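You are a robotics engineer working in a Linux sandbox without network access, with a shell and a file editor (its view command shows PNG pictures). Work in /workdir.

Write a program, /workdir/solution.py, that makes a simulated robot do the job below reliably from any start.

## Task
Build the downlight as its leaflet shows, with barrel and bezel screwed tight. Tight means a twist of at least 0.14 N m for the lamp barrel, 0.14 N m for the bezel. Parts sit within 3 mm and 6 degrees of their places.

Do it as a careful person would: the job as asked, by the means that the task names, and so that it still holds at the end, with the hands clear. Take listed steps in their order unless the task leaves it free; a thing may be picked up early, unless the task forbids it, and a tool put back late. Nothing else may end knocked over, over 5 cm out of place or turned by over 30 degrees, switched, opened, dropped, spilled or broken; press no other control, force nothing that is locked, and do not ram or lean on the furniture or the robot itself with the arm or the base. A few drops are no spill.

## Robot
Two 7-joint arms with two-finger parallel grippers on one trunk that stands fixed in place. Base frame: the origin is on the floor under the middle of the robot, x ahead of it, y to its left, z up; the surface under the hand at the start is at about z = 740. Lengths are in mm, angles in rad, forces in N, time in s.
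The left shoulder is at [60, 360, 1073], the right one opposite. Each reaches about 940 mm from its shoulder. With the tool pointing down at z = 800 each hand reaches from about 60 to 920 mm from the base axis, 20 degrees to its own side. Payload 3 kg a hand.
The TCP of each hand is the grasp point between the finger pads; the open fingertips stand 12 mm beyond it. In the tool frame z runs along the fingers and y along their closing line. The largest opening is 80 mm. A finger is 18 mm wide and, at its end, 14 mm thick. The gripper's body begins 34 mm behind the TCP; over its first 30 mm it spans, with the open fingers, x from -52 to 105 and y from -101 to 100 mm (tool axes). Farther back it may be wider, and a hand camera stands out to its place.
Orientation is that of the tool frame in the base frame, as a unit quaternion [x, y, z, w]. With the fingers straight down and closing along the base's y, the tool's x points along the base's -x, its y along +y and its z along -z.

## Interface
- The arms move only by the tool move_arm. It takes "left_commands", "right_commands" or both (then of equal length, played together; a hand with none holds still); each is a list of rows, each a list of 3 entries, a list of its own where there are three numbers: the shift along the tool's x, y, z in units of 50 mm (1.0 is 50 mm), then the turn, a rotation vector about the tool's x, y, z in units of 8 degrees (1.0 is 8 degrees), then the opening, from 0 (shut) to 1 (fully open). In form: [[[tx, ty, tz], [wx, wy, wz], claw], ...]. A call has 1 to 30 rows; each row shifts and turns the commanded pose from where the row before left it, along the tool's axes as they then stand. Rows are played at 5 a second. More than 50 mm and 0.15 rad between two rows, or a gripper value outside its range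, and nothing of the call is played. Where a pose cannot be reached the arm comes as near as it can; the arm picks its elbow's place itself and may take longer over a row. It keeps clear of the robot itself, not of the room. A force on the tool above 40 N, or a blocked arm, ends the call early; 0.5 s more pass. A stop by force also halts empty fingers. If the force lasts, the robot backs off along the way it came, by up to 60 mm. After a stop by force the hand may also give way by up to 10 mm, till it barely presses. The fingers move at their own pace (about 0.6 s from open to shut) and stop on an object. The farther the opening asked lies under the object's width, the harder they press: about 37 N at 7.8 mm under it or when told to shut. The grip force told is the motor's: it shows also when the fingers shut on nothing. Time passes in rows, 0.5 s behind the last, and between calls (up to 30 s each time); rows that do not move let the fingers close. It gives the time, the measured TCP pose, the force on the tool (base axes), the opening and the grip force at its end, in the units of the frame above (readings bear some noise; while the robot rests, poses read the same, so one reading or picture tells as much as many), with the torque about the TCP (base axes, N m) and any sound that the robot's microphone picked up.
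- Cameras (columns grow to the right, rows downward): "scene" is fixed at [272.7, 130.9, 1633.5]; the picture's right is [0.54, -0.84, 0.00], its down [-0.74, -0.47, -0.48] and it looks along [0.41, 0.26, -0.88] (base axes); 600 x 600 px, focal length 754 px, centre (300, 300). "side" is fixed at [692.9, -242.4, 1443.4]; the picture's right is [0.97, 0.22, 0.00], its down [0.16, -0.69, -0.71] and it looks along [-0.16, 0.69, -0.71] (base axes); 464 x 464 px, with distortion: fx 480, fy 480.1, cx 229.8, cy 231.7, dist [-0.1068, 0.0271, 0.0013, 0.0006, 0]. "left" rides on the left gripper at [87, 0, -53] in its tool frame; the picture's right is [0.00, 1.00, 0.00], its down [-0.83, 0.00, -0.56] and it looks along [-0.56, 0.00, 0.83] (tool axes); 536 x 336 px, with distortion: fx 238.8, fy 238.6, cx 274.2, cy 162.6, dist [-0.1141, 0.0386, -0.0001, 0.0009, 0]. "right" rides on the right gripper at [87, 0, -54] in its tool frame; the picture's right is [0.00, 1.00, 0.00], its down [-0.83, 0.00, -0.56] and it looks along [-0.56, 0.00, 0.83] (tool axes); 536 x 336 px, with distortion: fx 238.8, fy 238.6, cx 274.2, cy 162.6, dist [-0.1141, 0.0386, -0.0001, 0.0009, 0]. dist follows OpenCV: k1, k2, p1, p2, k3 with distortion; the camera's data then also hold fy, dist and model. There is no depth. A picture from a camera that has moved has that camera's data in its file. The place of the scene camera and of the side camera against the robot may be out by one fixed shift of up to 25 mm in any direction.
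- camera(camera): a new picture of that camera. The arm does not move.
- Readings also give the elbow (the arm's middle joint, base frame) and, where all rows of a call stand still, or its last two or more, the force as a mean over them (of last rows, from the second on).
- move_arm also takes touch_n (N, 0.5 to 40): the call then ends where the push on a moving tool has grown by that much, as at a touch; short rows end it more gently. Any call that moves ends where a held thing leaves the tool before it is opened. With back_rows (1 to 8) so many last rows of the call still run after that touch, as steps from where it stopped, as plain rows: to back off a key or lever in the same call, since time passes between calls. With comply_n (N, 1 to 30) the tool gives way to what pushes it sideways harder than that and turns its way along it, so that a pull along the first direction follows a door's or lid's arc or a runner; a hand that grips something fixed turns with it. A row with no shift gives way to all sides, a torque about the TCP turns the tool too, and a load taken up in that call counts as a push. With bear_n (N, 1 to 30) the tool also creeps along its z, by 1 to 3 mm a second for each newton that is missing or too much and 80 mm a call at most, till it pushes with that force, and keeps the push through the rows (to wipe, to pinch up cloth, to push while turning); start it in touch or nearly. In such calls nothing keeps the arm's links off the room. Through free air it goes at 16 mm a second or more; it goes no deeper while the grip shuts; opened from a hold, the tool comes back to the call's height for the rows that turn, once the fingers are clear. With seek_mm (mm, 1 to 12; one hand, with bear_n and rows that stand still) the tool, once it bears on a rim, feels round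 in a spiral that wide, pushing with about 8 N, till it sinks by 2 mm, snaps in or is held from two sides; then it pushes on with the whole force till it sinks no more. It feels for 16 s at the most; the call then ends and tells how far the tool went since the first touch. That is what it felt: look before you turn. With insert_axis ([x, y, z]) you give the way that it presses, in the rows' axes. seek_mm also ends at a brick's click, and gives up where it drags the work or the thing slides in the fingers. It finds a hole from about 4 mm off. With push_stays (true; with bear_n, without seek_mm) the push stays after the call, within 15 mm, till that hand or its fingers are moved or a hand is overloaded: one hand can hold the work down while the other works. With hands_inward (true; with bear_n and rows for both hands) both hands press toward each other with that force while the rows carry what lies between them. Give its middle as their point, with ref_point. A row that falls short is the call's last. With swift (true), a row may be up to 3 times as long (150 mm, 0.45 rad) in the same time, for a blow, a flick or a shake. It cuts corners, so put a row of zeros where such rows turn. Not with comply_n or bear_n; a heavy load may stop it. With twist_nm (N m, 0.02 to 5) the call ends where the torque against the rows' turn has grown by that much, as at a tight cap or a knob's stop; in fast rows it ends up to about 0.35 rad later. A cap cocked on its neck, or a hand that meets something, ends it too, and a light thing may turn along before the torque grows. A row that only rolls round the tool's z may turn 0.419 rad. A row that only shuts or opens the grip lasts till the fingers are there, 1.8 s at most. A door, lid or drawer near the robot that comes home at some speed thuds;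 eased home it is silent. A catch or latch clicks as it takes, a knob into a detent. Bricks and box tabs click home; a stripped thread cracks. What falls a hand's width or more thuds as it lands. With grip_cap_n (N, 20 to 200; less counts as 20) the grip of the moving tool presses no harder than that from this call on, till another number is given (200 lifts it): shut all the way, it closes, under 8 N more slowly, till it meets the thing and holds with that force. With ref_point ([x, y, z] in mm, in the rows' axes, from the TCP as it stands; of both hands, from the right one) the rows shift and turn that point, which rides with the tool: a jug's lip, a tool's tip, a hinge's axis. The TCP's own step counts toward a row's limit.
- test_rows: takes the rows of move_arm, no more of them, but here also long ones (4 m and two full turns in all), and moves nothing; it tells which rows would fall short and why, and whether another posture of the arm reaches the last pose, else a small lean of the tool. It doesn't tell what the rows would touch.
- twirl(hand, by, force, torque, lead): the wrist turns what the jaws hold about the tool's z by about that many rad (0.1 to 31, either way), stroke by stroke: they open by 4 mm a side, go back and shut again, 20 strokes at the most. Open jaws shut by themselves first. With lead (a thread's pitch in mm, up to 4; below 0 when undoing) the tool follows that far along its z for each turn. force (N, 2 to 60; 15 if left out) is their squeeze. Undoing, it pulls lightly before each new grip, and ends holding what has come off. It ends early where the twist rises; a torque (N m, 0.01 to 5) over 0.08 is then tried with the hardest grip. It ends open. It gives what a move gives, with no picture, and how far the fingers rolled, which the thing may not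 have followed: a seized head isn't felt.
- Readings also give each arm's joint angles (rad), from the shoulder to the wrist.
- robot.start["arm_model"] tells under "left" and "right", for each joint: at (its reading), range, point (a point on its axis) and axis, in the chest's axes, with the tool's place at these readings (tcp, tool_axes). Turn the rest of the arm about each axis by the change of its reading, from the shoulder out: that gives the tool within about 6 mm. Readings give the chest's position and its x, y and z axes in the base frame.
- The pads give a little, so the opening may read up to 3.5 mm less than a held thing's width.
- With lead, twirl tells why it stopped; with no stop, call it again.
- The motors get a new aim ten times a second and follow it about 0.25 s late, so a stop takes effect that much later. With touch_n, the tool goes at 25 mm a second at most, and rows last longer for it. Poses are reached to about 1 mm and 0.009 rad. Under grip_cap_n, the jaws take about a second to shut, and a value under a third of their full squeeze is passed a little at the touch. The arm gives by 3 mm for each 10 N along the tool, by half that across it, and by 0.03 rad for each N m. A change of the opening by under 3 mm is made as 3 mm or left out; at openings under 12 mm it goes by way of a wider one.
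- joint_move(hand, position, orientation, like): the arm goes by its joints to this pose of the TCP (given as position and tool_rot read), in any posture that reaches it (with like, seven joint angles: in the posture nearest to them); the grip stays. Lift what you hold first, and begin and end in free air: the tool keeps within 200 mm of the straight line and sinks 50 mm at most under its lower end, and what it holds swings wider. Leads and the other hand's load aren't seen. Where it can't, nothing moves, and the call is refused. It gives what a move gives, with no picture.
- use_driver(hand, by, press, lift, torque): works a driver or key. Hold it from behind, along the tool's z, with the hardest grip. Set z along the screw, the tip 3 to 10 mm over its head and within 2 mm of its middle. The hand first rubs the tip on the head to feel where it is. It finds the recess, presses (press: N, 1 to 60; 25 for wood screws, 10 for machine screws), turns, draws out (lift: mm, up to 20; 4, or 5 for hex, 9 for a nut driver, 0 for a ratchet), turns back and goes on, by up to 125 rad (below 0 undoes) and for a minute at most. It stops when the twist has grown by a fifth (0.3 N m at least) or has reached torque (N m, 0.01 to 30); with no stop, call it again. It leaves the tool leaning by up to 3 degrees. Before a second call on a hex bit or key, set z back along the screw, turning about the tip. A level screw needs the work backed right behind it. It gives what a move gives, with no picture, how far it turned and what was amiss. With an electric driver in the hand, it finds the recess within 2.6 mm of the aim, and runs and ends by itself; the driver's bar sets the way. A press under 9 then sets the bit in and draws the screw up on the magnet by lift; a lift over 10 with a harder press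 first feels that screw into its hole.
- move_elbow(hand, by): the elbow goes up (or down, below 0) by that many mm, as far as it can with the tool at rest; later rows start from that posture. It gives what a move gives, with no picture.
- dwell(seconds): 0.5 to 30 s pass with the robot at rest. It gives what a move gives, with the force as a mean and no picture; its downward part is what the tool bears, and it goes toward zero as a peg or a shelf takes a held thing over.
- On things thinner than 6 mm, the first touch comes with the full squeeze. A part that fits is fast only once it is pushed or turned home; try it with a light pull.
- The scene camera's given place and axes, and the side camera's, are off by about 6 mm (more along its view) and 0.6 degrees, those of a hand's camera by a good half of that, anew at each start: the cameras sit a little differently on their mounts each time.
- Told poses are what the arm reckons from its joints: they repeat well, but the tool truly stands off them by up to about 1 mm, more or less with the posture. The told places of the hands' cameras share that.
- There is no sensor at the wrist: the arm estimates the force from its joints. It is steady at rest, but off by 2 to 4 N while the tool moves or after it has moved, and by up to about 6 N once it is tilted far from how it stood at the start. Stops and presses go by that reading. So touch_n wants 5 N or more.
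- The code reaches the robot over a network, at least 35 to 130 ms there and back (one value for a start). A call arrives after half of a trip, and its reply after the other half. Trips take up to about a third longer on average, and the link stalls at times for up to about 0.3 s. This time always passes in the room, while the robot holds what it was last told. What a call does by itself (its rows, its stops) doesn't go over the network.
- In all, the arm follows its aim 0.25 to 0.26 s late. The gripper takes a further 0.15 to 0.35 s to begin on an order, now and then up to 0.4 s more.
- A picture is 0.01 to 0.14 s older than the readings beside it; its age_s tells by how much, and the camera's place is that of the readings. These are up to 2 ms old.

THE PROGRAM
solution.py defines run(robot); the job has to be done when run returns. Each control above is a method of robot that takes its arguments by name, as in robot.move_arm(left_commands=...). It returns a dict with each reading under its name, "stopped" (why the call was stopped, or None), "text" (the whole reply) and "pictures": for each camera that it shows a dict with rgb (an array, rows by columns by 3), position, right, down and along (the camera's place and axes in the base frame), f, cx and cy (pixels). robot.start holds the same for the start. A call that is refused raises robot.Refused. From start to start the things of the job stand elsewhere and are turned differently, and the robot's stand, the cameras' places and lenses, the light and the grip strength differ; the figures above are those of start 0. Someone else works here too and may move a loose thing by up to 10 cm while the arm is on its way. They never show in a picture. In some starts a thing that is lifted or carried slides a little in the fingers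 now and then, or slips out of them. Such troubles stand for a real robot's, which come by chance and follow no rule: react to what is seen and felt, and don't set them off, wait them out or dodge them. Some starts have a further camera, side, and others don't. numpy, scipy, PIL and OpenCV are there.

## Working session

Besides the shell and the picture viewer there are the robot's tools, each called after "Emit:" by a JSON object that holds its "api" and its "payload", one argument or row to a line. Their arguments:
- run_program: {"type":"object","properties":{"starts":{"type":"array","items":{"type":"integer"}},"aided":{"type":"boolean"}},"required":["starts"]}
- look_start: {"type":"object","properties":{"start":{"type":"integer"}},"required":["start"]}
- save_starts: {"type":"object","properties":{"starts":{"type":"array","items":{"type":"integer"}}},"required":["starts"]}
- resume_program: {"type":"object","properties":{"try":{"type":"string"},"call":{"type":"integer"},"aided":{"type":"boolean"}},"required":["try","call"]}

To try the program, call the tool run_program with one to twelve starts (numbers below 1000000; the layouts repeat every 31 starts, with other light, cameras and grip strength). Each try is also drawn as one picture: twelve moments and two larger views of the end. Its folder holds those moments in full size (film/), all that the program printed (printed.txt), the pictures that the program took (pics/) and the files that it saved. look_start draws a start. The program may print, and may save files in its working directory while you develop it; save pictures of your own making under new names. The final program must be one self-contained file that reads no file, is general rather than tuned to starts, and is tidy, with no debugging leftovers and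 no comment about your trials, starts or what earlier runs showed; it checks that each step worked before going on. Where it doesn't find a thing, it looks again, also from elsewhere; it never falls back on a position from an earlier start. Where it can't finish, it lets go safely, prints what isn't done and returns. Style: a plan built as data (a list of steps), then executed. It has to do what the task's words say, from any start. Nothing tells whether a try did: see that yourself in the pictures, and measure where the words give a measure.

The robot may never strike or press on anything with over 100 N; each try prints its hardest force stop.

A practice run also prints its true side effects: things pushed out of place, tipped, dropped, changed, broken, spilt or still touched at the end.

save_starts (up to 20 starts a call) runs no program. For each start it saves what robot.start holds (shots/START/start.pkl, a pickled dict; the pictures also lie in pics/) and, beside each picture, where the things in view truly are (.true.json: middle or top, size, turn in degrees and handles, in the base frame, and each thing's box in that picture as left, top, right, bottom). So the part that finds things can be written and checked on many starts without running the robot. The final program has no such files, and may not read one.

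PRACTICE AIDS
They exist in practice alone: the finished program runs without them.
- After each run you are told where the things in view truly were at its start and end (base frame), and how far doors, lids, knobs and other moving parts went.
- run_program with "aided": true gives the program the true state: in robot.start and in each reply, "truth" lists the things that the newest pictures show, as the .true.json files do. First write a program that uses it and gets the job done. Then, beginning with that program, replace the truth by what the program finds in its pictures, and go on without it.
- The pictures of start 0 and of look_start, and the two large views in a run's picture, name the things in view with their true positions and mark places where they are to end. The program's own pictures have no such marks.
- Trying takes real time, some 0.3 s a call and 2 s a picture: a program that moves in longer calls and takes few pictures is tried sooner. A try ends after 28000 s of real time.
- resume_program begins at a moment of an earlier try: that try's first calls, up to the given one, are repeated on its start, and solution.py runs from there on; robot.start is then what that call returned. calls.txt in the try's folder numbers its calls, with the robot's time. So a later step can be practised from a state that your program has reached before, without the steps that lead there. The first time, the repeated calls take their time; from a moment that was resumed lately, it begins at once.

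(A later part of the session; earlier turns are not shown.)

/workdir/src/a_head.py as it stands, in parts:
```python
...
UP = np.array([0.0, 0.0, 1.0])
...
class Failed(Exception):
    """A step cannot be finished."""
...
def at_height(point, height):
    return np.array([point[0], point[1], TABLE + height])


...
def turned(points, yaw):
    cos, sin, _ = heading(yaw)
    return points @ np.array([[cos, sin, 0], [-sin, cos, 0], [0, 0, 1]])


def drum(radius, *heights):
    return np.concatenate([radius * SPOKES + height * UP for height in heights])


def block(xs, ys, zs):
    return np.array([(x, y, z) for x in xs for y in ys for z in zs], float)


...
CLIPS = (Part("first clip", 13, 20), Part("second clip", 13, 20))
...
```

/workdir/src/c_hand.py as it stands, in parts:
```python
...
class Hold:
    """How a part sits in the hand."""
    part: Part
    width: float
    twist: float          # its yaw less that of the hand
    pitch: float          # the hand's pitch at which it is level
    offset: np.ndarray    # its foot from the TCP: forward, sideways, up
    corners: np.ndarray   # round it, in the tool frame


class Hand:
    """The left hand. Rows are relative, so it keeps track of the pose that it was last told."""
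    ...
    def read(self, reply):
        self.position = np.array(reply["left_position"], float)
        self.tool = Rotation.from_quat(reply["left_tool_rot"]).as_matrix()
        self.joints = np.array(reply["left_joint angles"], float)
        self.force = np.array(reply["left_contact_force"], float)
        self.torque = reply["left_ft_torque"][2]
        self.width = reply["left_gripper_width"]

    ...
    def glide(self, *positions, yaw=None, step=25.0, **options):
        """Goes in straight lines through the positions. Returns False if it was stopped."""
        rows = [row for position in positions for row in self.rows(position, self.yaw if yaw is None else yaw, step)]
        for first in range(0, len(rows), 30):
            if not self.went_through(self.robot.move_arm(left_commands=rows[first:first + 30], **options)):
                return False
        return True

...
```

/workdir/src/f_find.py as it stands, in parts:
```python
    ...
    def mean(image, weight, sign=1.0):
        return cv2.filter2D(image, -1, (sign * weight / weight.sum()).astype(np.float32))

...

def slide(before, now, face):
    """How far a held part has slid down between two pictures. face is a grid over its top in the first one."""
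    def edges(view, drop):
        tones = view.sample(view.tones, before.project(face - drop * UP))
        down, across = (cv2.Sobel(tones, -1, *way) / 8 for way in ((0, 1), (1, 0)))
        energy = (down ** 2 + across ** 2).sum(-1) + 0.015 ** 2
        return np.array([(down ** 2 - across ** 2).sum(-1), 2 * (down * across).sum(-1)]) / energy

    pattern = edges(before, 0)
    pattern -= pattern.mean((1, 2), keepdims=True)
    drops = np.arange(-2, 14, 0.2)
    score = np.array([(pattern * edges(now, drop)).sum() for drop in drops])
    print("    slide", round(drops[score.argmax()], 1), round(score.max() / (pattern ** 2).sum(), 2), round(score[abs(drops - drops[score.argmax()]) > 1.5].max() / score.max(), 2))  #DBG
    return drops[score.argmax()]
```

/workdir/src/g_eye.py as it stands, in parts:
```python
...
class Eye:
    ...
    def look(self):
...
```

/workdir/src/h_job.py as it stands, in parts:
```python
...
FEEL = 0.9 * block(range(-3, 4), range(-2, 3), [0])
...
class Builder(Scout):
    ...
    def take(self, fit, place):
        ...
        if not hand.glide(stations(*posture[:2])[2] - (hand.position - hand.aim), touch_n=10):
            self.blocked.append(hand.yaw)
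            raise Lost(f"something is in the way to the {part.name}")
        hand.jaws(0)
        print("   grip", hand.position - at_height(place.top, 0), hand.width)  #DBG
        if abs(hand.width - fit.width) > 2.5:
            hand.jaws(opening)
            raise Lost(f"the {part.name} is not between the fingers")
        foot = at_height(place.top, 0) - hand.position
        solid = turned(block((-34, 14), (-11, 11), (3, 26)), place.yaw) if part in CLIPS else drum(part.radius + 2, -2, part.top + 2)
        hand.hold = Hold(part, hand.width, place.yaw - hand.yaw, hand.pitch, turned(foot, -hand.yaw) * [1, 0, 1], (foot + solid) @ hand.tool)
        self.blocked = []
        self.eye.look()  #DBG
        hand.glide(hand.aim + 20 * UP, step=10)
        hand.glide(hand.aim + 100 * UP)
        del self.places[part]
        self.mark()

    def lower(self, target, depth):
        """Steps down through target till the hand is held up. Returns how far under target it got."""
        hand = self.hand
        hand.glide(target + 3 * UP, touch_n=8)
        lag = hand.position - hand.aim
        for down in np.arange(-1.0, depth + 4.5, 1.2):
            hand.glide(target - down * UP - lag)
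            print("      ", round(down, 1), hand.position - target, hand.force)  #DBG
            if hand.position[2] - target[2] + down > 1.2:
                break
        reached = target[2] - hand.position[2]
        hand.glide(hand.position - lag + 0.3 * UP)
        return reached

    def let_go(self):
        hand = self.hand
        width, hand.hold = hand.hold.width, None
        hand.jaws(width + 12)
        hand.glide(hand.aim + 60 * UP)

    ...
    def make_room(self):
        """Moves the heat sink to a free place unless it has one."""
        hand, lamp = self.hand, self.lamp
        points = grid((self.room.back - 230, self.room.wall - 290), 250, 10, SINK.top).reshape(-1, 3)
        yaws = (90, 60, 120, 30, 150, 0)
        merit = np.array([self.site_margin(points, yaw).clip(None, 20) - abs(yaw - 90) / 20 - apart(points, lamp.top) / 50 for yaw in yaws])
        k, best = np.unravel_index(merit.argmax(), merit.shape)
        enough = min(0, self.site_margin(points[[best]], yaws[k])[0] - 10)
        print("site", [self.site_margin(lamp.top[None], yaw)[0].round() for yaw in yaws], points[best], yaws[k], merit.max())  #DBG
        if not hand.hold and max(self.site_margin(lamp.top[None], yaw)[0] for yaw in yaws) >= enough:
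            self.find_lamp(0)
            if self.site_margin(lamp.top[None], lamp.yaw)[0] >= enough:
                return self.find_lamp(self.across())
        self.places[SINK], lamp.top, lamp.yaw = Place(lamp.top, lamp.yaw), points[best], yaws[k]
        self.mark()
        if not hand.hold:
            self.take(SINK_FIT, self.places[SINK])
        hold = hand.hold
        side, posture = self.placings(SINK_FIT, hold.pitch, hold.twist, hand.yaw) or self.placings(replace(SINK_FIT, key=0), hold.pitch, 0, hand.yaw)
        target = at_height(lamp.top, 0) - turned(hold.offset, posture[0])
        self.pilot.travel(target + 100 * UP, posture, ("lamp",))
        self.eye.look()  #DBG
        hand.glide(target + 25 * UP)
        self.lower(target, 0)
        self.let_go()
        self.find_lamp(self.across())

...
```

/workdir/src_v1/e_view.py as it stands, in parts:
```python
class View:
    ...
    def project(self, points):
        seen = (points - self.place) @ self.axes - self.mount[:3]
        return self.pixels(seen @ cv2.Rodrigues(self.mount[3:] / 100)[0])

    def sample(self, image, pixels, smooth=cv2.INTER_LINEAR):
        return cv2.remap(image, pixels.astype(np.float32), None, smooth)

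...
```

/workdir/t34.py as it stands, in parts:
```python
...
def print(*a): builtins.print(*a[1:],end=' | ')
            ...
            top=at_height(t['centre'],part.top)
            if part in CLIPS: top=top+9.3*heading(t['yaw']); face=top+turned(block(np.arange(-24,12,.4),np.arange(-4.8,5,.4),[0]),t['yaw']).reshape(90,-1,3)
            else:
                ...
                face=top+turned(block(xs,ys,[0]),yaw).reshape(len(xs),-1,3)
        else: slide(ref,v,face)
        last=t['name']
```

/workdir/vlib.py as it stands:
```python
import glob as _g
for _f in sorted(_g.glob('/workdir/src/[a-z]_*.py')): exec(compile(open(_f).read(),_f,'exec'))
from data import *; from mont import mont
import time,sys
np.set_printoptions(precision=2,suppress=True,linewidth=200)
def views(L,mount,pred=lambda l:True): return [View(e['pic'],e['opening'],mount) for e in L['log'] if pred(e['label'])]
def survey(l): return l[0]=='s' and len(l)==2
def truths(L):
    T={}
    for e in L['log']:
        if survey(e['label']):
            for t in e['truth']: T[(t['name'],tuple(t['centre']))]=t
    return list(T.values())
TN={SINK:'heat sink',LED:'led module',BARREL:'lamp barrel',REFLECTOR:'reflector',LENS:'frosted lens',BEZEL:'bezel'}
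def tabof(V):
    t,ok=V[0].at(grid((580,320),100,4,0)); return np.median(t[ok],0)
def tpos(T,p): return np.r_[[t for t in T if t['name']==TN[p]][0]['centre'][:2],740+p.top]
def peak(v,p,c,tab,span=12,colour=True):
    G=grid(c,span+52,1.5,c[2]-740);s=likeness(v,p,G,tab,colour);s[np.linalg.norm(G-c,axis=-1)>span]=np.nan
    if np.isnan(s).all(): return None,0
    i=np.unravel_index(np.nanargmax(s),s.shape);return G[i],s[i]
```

```bash
cd /workdir && python3 - <<'E'
p='src/f_find.py'; s=open(p).read()
s=s.replace('''        tones = view.sample(view.tones, before.project(face - drop * UP))
''','''        tones = cv2.blur(view.sample(view.tones, before.project(face - drop * UP)), (7, 1))
''').replace("sum(-1) + 0.015 ** 2\n        return np.array([(down","sum(-1) + 0.04 ** 2\n        return np.array([(down")
open(p,'w').write(s)
E
sed -i 's/^def print(\*a).*/def print(*a): builtins.print(*a[1:],end=" | ")\n_s=slide\nimport types; slide=types.FunctionType(_s.__code__,{**_s.__globals__,"print":print})/' t34.py; python3 t34.py 026_start{0,3,4,5,6,7} 025_start{1,2} | cut -c1-90
```

```text
## 026_start0
  t sink: -0.0 0.36 0.86 | 
  g clip: 0.2 0.52 0.69 | -0.0 0.55 0.59 | -0.0 0.61 0.53 | -0.0 0.74 0.56 | 
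  g clip: -0.0 0.46 0.46 | -0.0 0.47 0.48 | -0.0 0.52 0.45 | -0.2 0.5 0.52 | 
  module: -0.0 0.94 0.57 | -0.0 0.91 0.6 | -0.0 0.91 0.62 | -0.0 0.91 0.61 | 
  barrel: -0.0 0.65 0.36 | -0.0 0.79 0.4 | -0.0 0.79 0.45 | 
  lector: -0.0 0.85 0.34 | -0.0 0.88 0.34 | -0.0 0.9 0.3 | 
  d lens: 0.2 0.92 0.17 | -0.0 1.1 0.19 | 0.2 0.77 0.95 | 
  bezel: -0.0 0.44 0.22 | -0.0 0.53 0.34 | 0.4 0.48 0.47 | 
## 026_start3
  t sink: 
  t sink: 9.2 1.92 0.66 | 
  g clip: -0.2 0.65 0.64 | -0.0 0.67 0.64 | -0.2 0.66 0.57 | -0.4 0.63 0.57 | 
  g clip: -0.0 0.47 0.59 | -0.0 0.46 0.6 | -0.0 0.47 0.54 | -0.2 0.47 0.5 | 
  module: 2.4 0.92 0.21 | 2.4 0.91 0.21 | 2.4 0.89 0.25 | 2.2 0.86 0.22 | 
## 026_start4
  t sink: -0.0 0.53 0.47 | 
  g clip: -0.2 0.33 0.38 | -0.2 0.33 0.57 | 2.4 0.32 0.76 | 3.8 0.34 0.76 | 
## 026_start5
  t sink: -0.0 0.56 0.64 | 
  g clip: 0.2 0.64 0.59 | 0.2 0.6 0.6 | 0.2 0.65 0.65 | -0.0 0.75 0.63 | 
  g clip: -0.0 0.52 0.46 | -0.0 0.52 0.45 | -0.0 0.54 0.52 | -0.0 0.64 0.63 | 
  module: -0.0 0.94 0.36 | -0.0 0.94 0.35 | -0.0 0.94 0.33 | -0.0 0.93 0.36 | 
  barrel: -0.0 0.68 0.42 | -0.0 0.75 0.31 | -0.0 0.71 0.28 | 
  lector: -0.0 0.8 0.4 | -0.0 0.8 0.42 | -0.0 0.81 0.36 | 
  d lens: 0.2 1.01 0.25 | 0.2 0.89 0.18 | 0.2 0.78 0.36 | 
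  bezel: -0.0 0.48 0.41 | -0.0 0.6 0.39 | 0.2 0.54 0.4 | 
## 026_start6
  g clip: -0.0 0.54 0.68 | -0.0 0.59 0.63 | -0.0 0.59 0.68 | -0.2 0.69 0.69 | 
  g clip: 0.2 0.47 0.67 | 0.2 0.57 0.47 | 0.2 0.64 0.54 | 0.2 0.6 0.61 | 
  module: -0.0 0.88 0.39 | -0.0 0.89 0.4 | -0.0 0.89 0.4 | -0.2 0.87 0.47 | 
  barrel: -0.0 0.69 0.27 | -0.0 0.72 0.32 | -0.0 0.68 0.28 | 
  lector: -0.0 0.72 0.33 | -0.0 0.71 0.32 | -0.0 0.76 0.36 | 
  d lens: -0.0 0.4 0.84 | -0.0 0.39 0.6 | 8.0 0.54 0.73 | 
  bezel: -0.0 0.55 0.24 | -0.0 0.61 0.32 | -0.0 0.53 0.49 | 
## 026_start7
  g clip: -0.0 0.66 0.77 | -0.0 0.67 0.8 | 0.2 0.68 0.95 | 0.2 0.72 0.83 | 
  g clip: -1.4 0.49 0.95 | 0.4 0.62 0.73 | 0.2 0.6 0.83 | -0.4 0.35 0.53 | 
  module: -0.0 0.9 0.37 | -0.0 0.9 0.36 | -0.0 0.88 0.36 | 3.0 0.87 0.42 | 
## 025_start1
  g clip: -0.4 0.57 0.45 | -0.6 0.59 0.43 | -1.2 0.42 0.57 | 
  g clip: -0.2 0.46 0.6 | -0.2 0.49 0.64 | -0.2 0.5 0.64 | 
  module: -0.0 0.94 0.31 | -0.0 0.96 0.32 | -0.0 0.95 0.31 | 
  barrel: -0.0 0.75 0.26 | -0.0 0.75 0.23 | 
  lector: -0.0 0.79 0.33 | -0.0 0.8 0.34 | 
  d lens: 0.2 0.73 0.46 | -0.0 0.85 0.14 | 
## 025_start2
  g clip: 0.2 0.87 0.39 | 0.2 0.86 0.39 | -0.0 0.83 0.48 | 
  g clip: -0.2 0.49 0.53 | -0.2 0.48 0.55 | -0.0 0.48 0.49 | 
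  module: -0.0 0.86 0.65 | -0.0 0.86 0.64 | -0.0 0.86 0.62 | 
  barrel: -0.0 0.73 0.18 | -0.0 0.78 0.19 | 
  lector: -0.0 0.77 0.4 | -0.0 0.76 0.39 | 
  d lens: 0.2 1.18 0.06 | 0.2 0.9 0.14 | 
  bezel: -0.0 0.41 0.27 | -0.0 0.51 0.34 | 
```

```bash
cd /workdir && python3 - <<'E'
p='src/f_find.py'; s=open(p).read()
s=s[:s.index('def slide(')]+'''def edge_pattern(tones):
    """The directions of the edges in a patch, whatever their strength and sign."""
    down, across = (cv2.Sobel(tones, -1, *way) / 8 for way in ((0, 1), (1, 0)))
    energy = (down ** 2 + across ** 2).sum(-1) + 0.015 ** 2
    pattern = np.array([(down ** 2 - across ** 2).sum(-1), 2 * (down * across).sum(-1)]) / energy
    return pattern - pattern.mean((1, 2), keepdims=True)


def paddle_pattern(tones):
    """Where a strip turns orange and where it stops being so."""
    orange = (tones[..., 1] / 2 - tones[..., 2]).mean(1)
    return ndimage.gaussian_filter1d(orange.clip(0.55 * orange.max(), 0.85 * orange.max()), 1.5, order=1)


def slide(before, now, face, pattern):
    """How far a held part has slid down between two pictures. face is a grid over its top in the first one."""
    first = pattern(before.sample(before.tones, before.project(face)))
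    drops = np.arange(-2, 14, 0.2)
    score = np.array([(first * pattern(now.sample(now.tones, before.project(face - drop * UP)))).sum() for drop in drops])
    print("    slide", round(drops[score.argmax()], 1), round(score.max() / (first ** 2).sum(), 2), round(score[abs(drops - drops[score.argmax()]) > 1.5].max() / score.max(), 2))  #DBG
    return drops[score.argmax()]
'''
open(p,'w').write(s)
E
sed -i 's/slide(ref,v,face)/slide(ref,v,face,paddle_pattern if part in CLIPS else edge_pattern)/; s/np.arange(-24,12,.4)/np.arange(-18,18,.4)/' t34.py;  python3 t34.py 026_start{0,3,4,5,6,7} 025_start{1,2} | cut -c1-90 | grep '#\|clip'
```

```text
## 026_start0
  g clip: -0.4 0.85 0.24 | -0.4 0.87 0.24 | -0.4 0.89 0.28 | -0.4 0.99 0.25 | 
  g clip: -0.2 0.88 0.2 | -0.2 0.9 0.19 | -0.4 0.81 0.18 | -0.2 0.88 0.28 | 
## 026_start3
  g clip: -0.4 1.0 0.2 | -0.4 0.94 0.2 | 1.2 0.81 0.45 | -0.4 0.91 0.15 | 
  g clip: -0.4 0.88 0.21 | -0.4 0.85 0.21 | -0.6 0.88 0.18 | -0.6 0.87 0.16 | 
## 026_start4
  g clip: -0.2 1.0 0.33 | -0.2 1.01 0.32 | 2.0 1.0 0.4 | 3.8 1.08 0.35 | 
## 026_start5
  g clip: -0.2 0.93 0.22 | -0.0 0.96 0.2 | 0.4 0.82 0.31 | -0.2 0.93 0.21 | 
  g clip: -0.4 0.88 0.18 | -0.2 0.72 0.32 | -0.4 0.76 0.12 | -0.4 0.93 0.19 | 
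## 026_start6
  g clip: -0.4 1.0 0.3 | -0.4 1.03 0.3 | 0.4 0.87 0.43 | -0.4 0.97 0.31 | 
  g clip: -0.2 0.86 0.29 | -0.2 0.85 0.3 | -0.2 0.85 0.28 | -0.4 0.81 0.25 | 
## 026_start7
  g clip: -0.6 1.08 0.2 | -0.6 1.07 0.2 | 1.4 1.04 0.31 | -0.4 1.01 0.25 | 
  g clip: -0.4 0.8 0.11 | -0.4 0.78 0.12 | -0.6 0.77 0.05 | -0.8 0.15 0.15 | 
## 025_start1
  g clip: -0.4 1.06 0.13 | -0.4 1.06 0.14 | -0.6 0.97 0.13 | 
  g clip: -0.6 1.08 0.19 | -0.6 1.16 0.17 | -0.4 1.17 0.35 | 
## 025_start2
  g clip: -0.4 1.22 0.2 | -0.2 1.22 0.15 | -0.0 1.25 0.16 | 
  g clip: -0.6 0.93 0.2 | -0.6 0.91 0.22 | -0.4 0.95 0.28 | 
```

```bash
cd /workdir && cat > ed.py <<'E'
def sub(p,old,new,cnt=1):
    p='/workdir/src/'+p; s=open(p).read(); assert old in s,(p,old); open(p,'w').write(s.replace(old,new,cnt))
def between(p,a,b,new):
    p='/workdir/src/'+p; s=open(p).read(); i=s.index(a); j=s.index(b,i) if b else len(s); open(p,'w').write(s[:i]+new+s[j:])
E
python3 - <<'E'
from ed import *
sub('f_find.py','''    return ndimage.gaussian_filter1d(orange.clip(0.55 * orange.max(), 0.85 * orange.max()), 1.5, order=1)''',
'''    level = np.median(orange[len(orange) // 2 - 10:len(orange) // 2 + 10])
    return ndimage.gaussian_filter1d(orange.clip(0.65 * level, 0.95 * level), 1.5, order=1)''')
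sub('c_hand.py','''    corners: np.ndarray   # round it, in the tool frame
''','''    corners: np.ndarray   # round it, in the tool frame
    view: "View"          # taken as it was gripped
    face: np.ndarray      # a grid over its top at that time
''')
p='h_job.py'
between(p,'        foot = at_height(place.top, 0) - hand.position','        hand.glide(hand.aim + 20 * UP, step=10)','''        foot = at_height(place.top, 0) - hand.position
        if part in CLIPS:
            solid = turned(block((-34, 14), (-11, 11), (-3, 26)), place.yaw)
            xs, ys = np.arange(-18, 18, 0.4), np.arange(-4.8, 5, 0.4)
        else:
            solid = drum(part.radius + 2, -8, part.top + 2)
            xs, ys = np.arange(-1, 1, 0.02) * (fit.width / 2 + 3), np.arange(-1, 1, 0.04) * fit.width / 4
        face = place.top + turned(block(xs, ys, [0]), hand.yaw).reshape(len(xs), -1, 3)
        hand.hold = Hold(part, hand.width, place.yaw - hand.yaw, hand.pitch, turned(foot, -hand.yaw) * [1, 0, 1],
                         (foot + solid) @ hand.tool, self.eye.look(), face)
        self.blocked = []
''')
sub(p,'''    def lower(self, target''','''    def slid(self):
        """How far the held part has slid down in the fingers since it was gripped."""
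        hold = self.hand.hold
        return slide(hold.view, self.eye.look(), hold.face, paddle_pattern if hold.part in CLIPS else edge_pattern)

    def lower(self, target''')
sub(p,'''        self.eye.look()  #DBG
        hand.glide(target + 25 * UP)
        self.lower(target, 0)''','''        hand.glide(target + 25 * UP)
        self.lower(target + self.slid() * UP, 0)''')
between(p,'''        self.eye.look()  #DBG
        depth = fit.rim''','        self.let_go()\n        self.to_fit','''        depth, slid = fit.rim - fit.seat, self.slid()
        for step in sorted(FEEL, key=lambda step: np.hypot(step[0], step[1] * (2.5 if fit.part in CLIPS else 1.2)))[:19]:
            self.lower(target + turned(step, hand.yaw) + slid * UP, depth)
            slid = self.slid()
            short = depth - (target[2] + slid - hand.position[2]) - 0.3
            print("   feel", *step[:2].round(1), round(short, 1), "short")  #DBG
            if -np.clip(depth / 2, 2.2, 4) < short < np.clip(depth / 2, 1.3, 4):
                break
            hand.glide(hand.aim * [1, 1, 0] + (target[2] + slid + 5) * UP)
        else:
            raise Failed(f"the {fit.part.name} does not go on")
''')
sub(p,"hand.glide(target + 3 * UP, touch_n=8)","hand.glide(target + 4 * UP, touch_n=8)")
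sub(p,"np.arange(-1.0, depth + 4.5, 1.2)","np.arange(-2.2, depth + 6.5, 1.2)")
E
python3 t34.py 026_start{3,4,6,7} | cut -c1-90 | grep '#\|clip'; ./build.sh dbg.py
```

```text
## 026_start3
  g clip: -0.2 0.85 0.17 | -0.4 0.79 0.18 | 1.0 0.81 0.25 | -0.4 0.9 0.11 | 
  g clip: -0.2 0.73 0.39 | -0.2 0.73 0.36 | -0.2 0.74 0.39 | -0.2 0.73 0.42 | 
## 026_start4
  g clip: -1.0 0.98 0.33 | -1.0 1.01 0.32 | 1.4 1.21 0.23 | 3.6 1.07 0.39 | 
## 026_start6
  g clip: -0.6 0.93 0.16 | -0.6 0.95 0.21 | 0.2 0.96 0.17 | -0.6 0.97 0.12 | 
  g clip: -0.6 0.77 0.32 | -0.6 0.75 0.27 | -0.6 0.85 0.24 | -0.6 0.75 0.21 | 
## 026_start7
  g clip: -0.6 1.08 0.11 | -0.6 1.07 0.12 | 1.2 1.0 0.33 | -0.4 1.0 0.16 | 
  g clip: -0.8 0.74 0.34 | -0.8 0.74 0.33 | -0.8 0.73 0.35 | -1.8 0.22 0.8 | 
1238 solution.py
```

Emit:
{"api": "run_program", "payload": {
  "starts": [3,4,7,8,9,10,11,12],
  "aided": true
}}

```text
start 3: the program ran to its end; ended at 62 s after 40 calls; force stops 0; side effects: none; picture: runs/027_start3/film.png
truly, at the start (base frame, mm): heat sink middle [501.0, 361.0, 763.0], turned 11.0 degrees; led module middle [420.0, 363.0, 744.0], turned 168.0 degrees; spring clip middle [597.0, 288.0, 754.0], turned -87.0 degrees; spring clip middle [593.0, 365.0, 754.0], turned 93.0 degrees; reflector middle [450.0, 197.0, 750.0], turned -122.0 degrees; frosted lens middle [470.0, 515.0, 746.0], turned 8.0 degrees; lamp barrel middle [602.0, 479.0, 757.0], turned 57.0 degrees; bezel middle [698.0, 318.0, 750.0], turned -75.0 degrees; green plug middle [542.0, 28.0, 746.0], turned 90.0 degrees; red plug middle [490.0, 28.0, 746.0], turned 90.0 degrees; yellow plug middle [594.0, 28.0, 746.0], turned 90.0 degrees; blue plug middle [438.0, 28.0, 746.0], turned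 90.0 degrees; clip holder middle [595.0, 326.0, 748.0], turned -87.0 degrees
truly, at the end (base frame, mm): heat sink middle [501.0, 361.0, 763.0], turned 11.0 degrees; led module middle [420.0, 363.0, 744.0], turned 168.0 degrees; spring clip middle [597.0, 288.0, 754.0], turned -87.0 degrees; spring clip middle [593.0, 365.0, 754.0], turned 93.0 degrees; reflector middle [450.0, 197.0, 750.0], turned -122.0 degrees; frosted lens middle [470.0, 515.0, 746.0], turned 8.0 degrees; lamp barrel middle [602.0, 479.0, 757.0], turned 57.0 degrees; bezel middle [698.0, 318.0, 750.0], turned -75.0 degrees; clip holder middle [595.0, 326.0, 748.0], turned -87.0 degrees; red plug middle [490.0, 28.0, 746.0], turned 90.0 degrees; green plug middle [542.0, 28.0, 746.0], turned 90.0 degrees; blue plug middle [438.0, 28.0, 746.0], turned 90.0 degrees; yellow plug middle [594.0, 28.0, 746.0], turned 90.0 degrees; downlight leaflet middle [926.0, 334.0, 873.0], turned -74.0 degrees; brown mailer left inner wall middle [543.0, -527.0, 741.0], turned to 0.0 degrees (shut 90.0, open 0.0); brown mailer left wall top middle [543.0, -564.0, 741.0], turned to 0.0 degrees (shut 90.0, open 0.0)
truly, parts that move: brown mailer left inner wall turns from 90 (shut) to 0 (open) degrees: 0 at the start, 0 to 0 on the way, 0 at the end; brown mailer left wall top turns from 90 (shut) to 0 (open) degrees: 0 at the start, 0 to 0 on the way, 0 at the end
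Stopped: the heat sink is out of reach. Not done: give the heat sink room.

start 4: the program ran to its end; ended at 805 s after 722 calls; force stops 0; side effects: none; picture: runs/027_start4/film.png
truly, at the start (base frame, mm): heat sink middle [341.0, 242.0, 763.0], turned 131.0 degrees; led module middle [527.0, 623.0, 744.0], turned 165.0 degrees; spring clip middle [537.0, 477.0, 754.0], turned -90.0 degrees; spring clip middle [537.0, 554.0, 754.0], turned 90.0 degrees; reflector middle [402.0, 557.0, 750.0], turned 74.0 degrees; frosted lens middle [619.0, 511.0, 746.0], turned 30.0 degrees; lamp barrel middle [587.0, 282.0, 757.0], turned -70.0 degrees; bezel middle [424.0, 391.0, 750.0], turned -156.0 degrees; red plug middle [390.0, 128.0, 746.0], turned 90.0 degrees; green plug middle [442.0, 128.0, 746.0], turned 90.0 degrees; blue plug middle [338.0, 128.0, 746.0], turned 90.0 degrees; yellow plug middle [494.0, 128.0, 746.0], turned 90.0 degrees; clip holder middle [537.0, 516.0, 748.0], turned -90.0 degrees
truly, at the end (base frame, mm): heat sink middle [400.0, 217.0, 763.0], turned -106.0 degrees; led module middle [399.0, 217.0, 784.0], turned -106.0 degrees; spring clip middle [387.0, 172.0, 762.0], turned -106.0 degrees; spring clip middle [412.0, 262.0, 762.0], turned 74.0 degrees; reflector middle [400.0, 217.0, 800.0], turned -24.0 degrees; frosted lens middle [400.0, 217.0, 813.0], turned -68.0 degrees; lamp barrel middle [400.0, 217.0, 789.0], turned 97.0 degrees; bezel middle [400.0, 217.0, 811.0], turned 106.0 degrees; red plug middle [390.0, 128.0, 746.0], turned 90.0 degrees; green plug middle [442.0, 128.0, 746.0], turned 90.0 degrees; blue plug middle [338.0, 128.0, 746.0], turned 90.0 degrees; yellow plug middle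 [494.0, 128.0, 746.0], turned 90.0 degrees; clip holder middle [537.0, 516.0, 748.0], turned -90.0 degrees; socket lid middle [622.0, -405.0, 794.0], turned to -0.0 degrees (shut 0.0, open 115.0); brown mailer left inner wall middle [443.0, -427.0, 741.0], turned to 0.0 degrees (shut 90.0, open 0.0); brown mailer left wall top middle [443.0, -464.0, 741.0], turned to 0.0 degrees (shut 90.0, open 0.0)
truly, parts that move: socket lid turns from 0 (shut) to 115 (open) degrees: -0 at the start, -0 to -0 on the way, -0 at the end; brown mailer left inner wall turns from 90 (shut) to 0 (open) degrees: 0 at the start, 0 to 0 on the way, 0 at the end; brown mailer left wall top turns from 90 (shut) to 0 (open) degrees: 0 at the start, 0 to 0 on the way, 0 at the end; brown mailer left outer wall turns from 90 (shut) to 0 (open) degrees: -0 at the start, -0 to -0 on the way, -0 at the end; brown mailer left back ear turns from 90 (shut) to 0 (open) degrees: 0 at the start, 0 to 0 on the way, 0 at the end

start 7: the program ran to its end; ended at 866 s after 815 calls; force stops 0; side effects: none; picture: runs/027_start7/film.png
truly, at the start (base frame, mm): heat sink middle [511.0, 74.0, 763.0], turned 85.0 degrees; led module middle [783.0, 183.0, 744.0], turned 84.0 degrees; spring clip middle [746.0, 324.0, 754.0], turned -112.0 degrees; spring clip middle [775.0, 394.0, 754.0], turned 68.0 degrees; reflector middle [583.0, 156.0, 750.0], turned 93.0 degrees; frosted lens middle [774.0, 253.0, 746.0], turned -5.0 degrees; lamp barrel middle [616.0, 301.0, 757.0], turned -152.0 degrees; bezel middle [528.0, 442.0, 750.0], turned -101.0 degrees; blue plug middle [488.0, -22.0, 746.0], turned 90.0 degrees; red plug middle [540.0, -22.0, 746.0], turned 90.0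 degrees; green plug middle [592.0, -22.0, 746.0], turned 90.0 degrees; yellow plug middle [644.0, -22.0, 746.0], turned 90.0 degrees
truly, at the end (base frame, mm): heat sink middle [514.0, 77.0, 763.0], turned 111.0 degrees; led module middle [513.0, 77.0, 784.0], turned 110.0 degrees; spring clip middle [497.0, 120.0, 762.0], turned 111.0 degrees; spring clip middle [530.0, 33.0, 762.0], turned -69.0 degrees; reflector middle [513.0, 77.0, 800.0], turned -89.0 degrees; frosted lens middle [513.0, 76.0, 813.0], turned 177.0 degrees; lamp barrel middle [514.0, 77.0, 789.0], turned -118.0 degrees; bezel middle [514.0, 77.0, 811.0], turned 77.0 degrees; red plug middle [540.0, -22.0, 746.0], turned 90.0 degrees; blue plug middle [488.0, -22.0, 746.0], turned 90.0 degrees; green plug middle [592.0, -22.0, 746.0], turned 90.0 degrees; yellow plug middle [644.0, -22.0, 746.0], turned 90.0 degrees; clip holder middle [760.0, 358.0, 748.0], turned -112.0 degrees

start 8: the program ran to its end; ended at 400 s after 465 calls; force stops 0; side effects: dl clip1 is still touched; picture: runs/027_start8/film.png
truly, at the start (base frame, mm): heat sink middle [607.0, 96.0, 763.0], turned 169.0 degrees; led module middle [486.0, 74.0, 744.0], turned -103.0 degrees; spring clip middle [521.0, 318.0, 754.0], turned -75.0 degrees; spring clip middle [501.0, 392.0, 754.0], turned 105.0 degrees; reflector middle [529.0, 205.0, 750.0], turned -109.0 degrees; frosted lens middle [302.0, 66.0, 746.0], turned -66.0 degrees; lamp barrel middle [298.0, 309.0, 757.0], turned 128.0 degrees; bezel middle [399.0, 140.0, 750.0], turned -167.0 degrees; yellow plug middle [444.0, -22.0, 746.0], turned 90.0 degrees; green plug middle [392.0, -22.0, 746.0], turned 90.0 degrees; red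 plug middle [340.0, -22.0, 746.0], turned 90.0 degrees; blue plug middle [288.0, -22.0, 746.0], turned 90.0 degrees; clip holder middle [511.0, 355.0, 748.0], turned -75.0 degrees; wiring chart middle [807.0, -215.0, 933.0], turned -90.0 degrees
truly, at the end (base frame, mm): heat sink middle [414.0, 0.0, 769.0], turned 94.0 degrees; led module middle [486.0, 74.0, 744.0], turned -103.0 degrees; spring clip middle [521.0, 318.0, 754.0], turned -75.0 degrees; spring clip middle [365.0, 21.0, 778.0], turned 160.0 degrees; reflector middle [529.0, 205.0, 750.0], turned -109.0 degrees; frosted lens middle [302.0, 66.0, 746.0], turned -66.0 degrees; lamp barrel middle [298.0, 309.0, 757.0], turned 128.0 degrees; bezel middle [399.0, 140.0, 750.0], turned -167.0 degrees; red plug middle [340.0, -22.0, 746.0], turned 90.0 degrees; green plug middle [382.0, -29.0, 746.0], turned 30.0 degrees; blue plug middle [288.0, -22.0, 746.0], turned 90.0 degrees; yellow plug middle [444.0, -22.0, 746.0], turned 90.0 degrees; clip holder middle [511.0, 355.0, 748.0], turned -75.0 degrees; socket lid middle [572.0, -555.0, 794.0], turned to -0.0 degrees (shut 0.0, open 115.0); red sample socket middle [568.0, -555.0, 768.0], turned -90.0 degrees; wiring chart middle [807.0, -215.0, 933.0], turned -90.0 degrees
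truly, parts that move: socket lid turns from 0 (shut) to 115 (open) degrees: -0 at the start, -0 to -0 on the way, -0 at the end
Stopped: the first clip does not go on. Not done: put the first clip in.

start 9: the program ran to its end; ended at 148 s after 135 calls; force stops 0; side effects: none; picture: runs/027_start9/film.png
truly, at the start (base frame, mm): heat sink middle [634.0, 298.0, 763.0], turned 104.0 degrees; led module middle [503.0, 196.0, 744.0], turned 178.0 degrees; spring clip middle [768.0, 363.0, 754.0], turned -77.0 degrees; spring clip middle [750.0, 438.0, 754.0], turned 103.0 degrees; reflector middle [418.0, 437.0, 750.0], turned -67.0 degrees; frosted lens middle [580.0, 220.0, 746.0], turned -115.0 degrees; lamp barrel middle [578.0, 472.0, 757.0], turned 138.0 degrees; bezel middle [532.0, 111.0, 750.0], turned -170.0 degrees; blue plug middle [438.0, 28.0, 746.0], turned 90.0 degrees; red plug middle [490.0, 28.0, 746.0], turned 90.0 degrees; green plug middle [542.0, 28.0, 746.0], turned 90.0 degrees; yellow plug middle [594.0, 28.0, 746.0], turned 90.0 degrees
truly, at the end (base frame, mm): heat sink middle [709.0, 286.0, 763.0], turned 103.0 degrees; led module middle [503.0, 196.0, 744.0], turned 178.0 degrees; spring clip middle [768.0, 363.0, 754.0], turned -77.0 degrees; spring clip middle [698.0, 331.0, 762.0], turned 103.0 degrees; reflector middle [418.0, 437.0, 750.0], turned -67.0 degrees; frosted lens middle [580.0, 220.0, 746.0], turned -115.0 degrees; lamp barrel middle [578.0, 472.0, 757.0], turned 138.0 degrees; bezel middle [532.0, 111.0, 750.0], turned -170.0 degrees; clip holder middle [759.0, 401.0, 748.0], turned -77.0 degrees; downlight leaflet middle [912.0, 287.0, 873.0], turned -89.0 degrees; yellow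 plug middle [594.0, 28.0, 746.0], turned 90.0 degrees; green plug middle [542.0, 28.0, 746.0], turned 90.0 degrees; red plug middle [490.0, 28.0, 746.0], turned 90.0 degrees; blue plug middle [438.0, 28.0, 746.0], turned 90.0 degrees; brown mailer left inner wall middle [543.0, -527.0, 741.0], turned to 0.0 degrees (shut 90.0, open 0.0); brown mailer left wall top middle [543.0, -564.0, 741.0], turned to 0.0 degrees (shut 90.0, open 0.0)
truly, parts that move: brown mailer left inner wall turns from 90 (shut) to 0 (open) degrees: 0 at the start, 0 to 0 on the way, 0 at the end; brown mailer left wall top turns from 90 (shut) to 0 (open) degrees: 0 at the start, 0 to 0 on the way, 0 at the end; socket lid turns from 0 (shut) to 115 (open) degrees: -0 at the start, -0 to -0 on the way, -0 at the end
Stopped: the second clip is out of reach. Not done: put the second clip in.

start 10: the program ran to its end; ended at 742 s after 688 calls; force stops 1, the hardest at 40 N; side effects: none; picture: runs/027_start10/film.png
truly, at the start (base frame, mm): heat sink middle [497.0, 58.0, 763.0], turned 55.0 degrees; led module middle [544.0, 311.0, 744.0], turned -106.0 degrees; spring clip middle [620.0, 336.0, 754.0], turned -100.0 degrees; spring clip middle [634.0, 411.0, 754.0], turned 80.0 degrees; reflector middle [410.0, 251.0, 750.0], turned 79.0 degrees; frosted lens middle [376.0, 466.0, 746.0], turned 139.0 degrees; lamp barrel middle [625.0, 500.0, 757.0], turned -176.0 degrees; bezel middle [564.0, 206.0, 750.0], turned 66.0 degrees; clip holder middle [627.0, 373.0, 748.0], turned -100.0 degrees; blue plug middle [388.0, -22.0, 746.0], turned 90.0 degrees; red plug middle [440.0, -22.0, 746.0], turned 90.0 degrees; green plug middle [492.0, -22.0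, 746.0], turned 90.0 degrees; yellow plug middle [544.0, -22.0, 746.0], turned 90.0 degrees
truly, at the end (base frame, mm): heat sink middle [526.0, 34.0, 763.0], turned 139.0 degrees; led module middle [526.0, 34.0, 784.0], turned -44.0 degrees; spring clip middle [492.0, 65.0, 762.0], turned 139.0 degrees; spring clip middle [561.0, 3.0, 762.0], turned -41.0 degrees; reflector middle [526.0, 34.0, 800.0], turned -142.0 degrees; frosted lens middle [527.0, 34.0, 813.0], turned -82.0 degrees; lamp barrel middle [526.0, 34.0, 789.0], turned -122.0 degrees; bezel middle [526.0, 34.0, 811.0], turned -155.0 degrees; yellow plug middle [544.0, -22.0, 746.0], turned 90.0 degrees; green plug middle [492.0, -22.0, 746.0], turned 90.0 degrees; red plug middle [440.0, -22.0, 746.0], turned 90.0 degrees; blue plug middle [388.0, -22.0, 746.0], turned 90.0 degrees; clip holder middle [627.0, 373.0, 748.0], turned -100.0 degrees; downlight leaflet middle [857.0, 273.0, 873.0], turned -81.0 degrees; brown mailer left inner wall middle [493.0, -577.0, 741.0], turned to 0.0 degrees (shut 90.0, open 0.0); socket lid middle [672.0, -555.0, 794.0], turned to -0.0 degrees (shut 0.0, open 115.0)
truly, parts that move: socket lid turns from 0 (shut) to 115 (open) degrees: -0 at the start, -0 to -0 on the way, -0 at the end; brown mailer left inner wall turns from 90 (shut) to 0 (open) degrees: 0 at the start, 0 to 0 on the way, 0 at the end

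start 11: the program ran to its end; ended at 830 s after 769 calls; force stops 0; side effects: none; picture: runs/027_start11/film.png
truly, at the start (base frame, mm): heat sink middle [533.0, 62.0, 763.0], turned -13.0 degrees; led module middle [451.0, 468.0, 744.0], turned 159.0 degrees; spring clip middle [578.0, 409.0, 754.0], turned -116.0 degrees; spring clip middle [612.0, 478.0, 754.0], turned 64.0 degrees; reflector middle [398.0, 229.0, 750.0], turned -160.0 degrees; frosted lens middle [416.0, 311.0, 746.0], turned 179.0 degrees; lamp barrel middle [488.0, 291.0, 757.0], turned -27.0 degrees; bezel middle [585.0, 215.0, 750.0], turned 112.0 degrees; yellow plug middle [544.0, -22.0, 746.0], turned 90.0 degrees; green plug middle [492.0, -22.0, 746.0], turned 90.0 degrees; red plug middle [440.0, -22.0, 746.0], turned 90.0 degrees; downlight leaflet middle [817.0, 286.0, 873.0], turned -93.0 degrees; blue plug middle [388.0, -22.0, 746.0], turned 90.0 degrees; wiring chart middle [907.0, -215.0, 933.0], turned -90.0 degrees; clip holder middle [595.0, 444.0, 748.0], turned -116.0 degrees
truly, at the end (base frame, mm): heat sink middle [547.0, 45.0, 763.0], turned 72.0 degrees; led module middle [547.0, 45.0, 784.0], turned -109.0 degrees; spring clip middle [533.0, 1.0, 762.0], turned -108.0 degrees; spring clip middle [561.0, 89.0, 762.0], turned 72.0 degrees; reflector middle [547.0, 45.0, 800.0], turned 62.0 degrees; frosted lens middle [547.0, 45.0, 813.0], turned 40.0 degrees; lamp barrel middle [547.0, 45.0, 789.0], turned 54.0 degrees; bezel middle [547.0, 45.0, 811.0], turned -32.0 degrees; yellow plug middle [544.0, -22.0, 746.0], turned 90.0 degrees; green plug middle [492.0, -22.0, 746.0], turned 90.0 degrees; red plug middle [440.0,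 -22.0, 746.0], turned 90.0 degrees; blue plug middle [388.0, -22.0, 746.0], turned 90.0 degrees; downlight leaflet middle [817.0, 286.0, 873.0], turned -93.0 degrees; clip holder middle [595.0, 444.0, 748.0], turned -116.0 degrees; brown mailer left inner wall middle [493.0, -577.0, 741.0], turned to 0.0 degrees (shut 90.0, open 0.0); socket lid middle [672.0, -555.0, 794.0], turned to -0.0 degrees (shut 0.0, open 115.0)
truly, parts that move: brown mailer left inner wall turns from 90 (shut) to 0 (open) degrees: 0 at the start, 0 to 0 on the way, 0 at the end; socket lid turns from 0 (shut) to 115 (open) degrees: -0 at the start, -0 to -0 on the way, -0 at the end

start 12: the program ran to its end; ended at 835 s after 744 calls; force stops 0; side effects: none; picture: runs/027_start12/film.png
truly, at the start (base frame, mm): heat sink middle [557.0, 193.0, 763.0], turned 91.0 degrees; led module middle [526.0, 271.0, 744.0], turned -24.0 degrees; spring clip middle [767.0, 304.0, 754.0], turned -87.0 degrees; spring clip middle [764.0, 381.0, 754.0], turned 93.0 degrees; reflector middle [698.0, 156.0, 750.0], turned 63.0 degrees; frosted lens middle [633.0, 274.0, 746.0], turned -128.0 degrees; lamp barrel middle [492.0, 85.0, 757.0], turned 132.0 degrees; bezel middle [652.0, 381.0, 750.0], turned -43.0 degrees; blue plug middle [488.0, -22.0, 746.0], turned 90.0 degrees; red plug middle [540.0, -22.0, 746.0], turned 90.0 degrees; green plug middle [592.0, -22.0, 746.0], turned 90.0 degrees; yellow plug middle [644.0, -22.0, 746.0], turned 90.0 degrees
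truly, at the end (base frame, mm): heat sink middle [603.0, 148.0, 763.0], turned 166.0 degrees; led module middle [602.0, 148.0, 784.0], turned -16.0 degrees; spring clip middle [648.0, 137.0, 762.0], turned -14.0 degrees; spring clip middle [558.0, 159.0, 762.0], turned 166.0 degrees; reflector middle [603.0, 148.0, 800.0], turned -119.0 degrees; frosted lens middle [602.0, 149.0, 813.0], turned 52.0 degrees; lamp barrel middle [603.0, 148.0, 789.0], turned -150.0 degrees; bezel middle [603.0, 148.0, 811.0], turned 136.0 degrees; green plug middle [592.0, -22.0, 746.0], turned 90.0 degrees; yellow plug middle [644.0, -22.0, 746.0], turned 90.0 degrees; red plug middle [540.0, -22.0, 746.0], turned 90.0 degrees; clip holder middle [766.0, 343.0, 748.0], turned -87.0 degrees; blue plug middle [488.0, -22.0, 746.0], turned 90.0 degrees; downlight leaflet middle [967.0, 290.0, 873.0], turned -103.0 degrees
```

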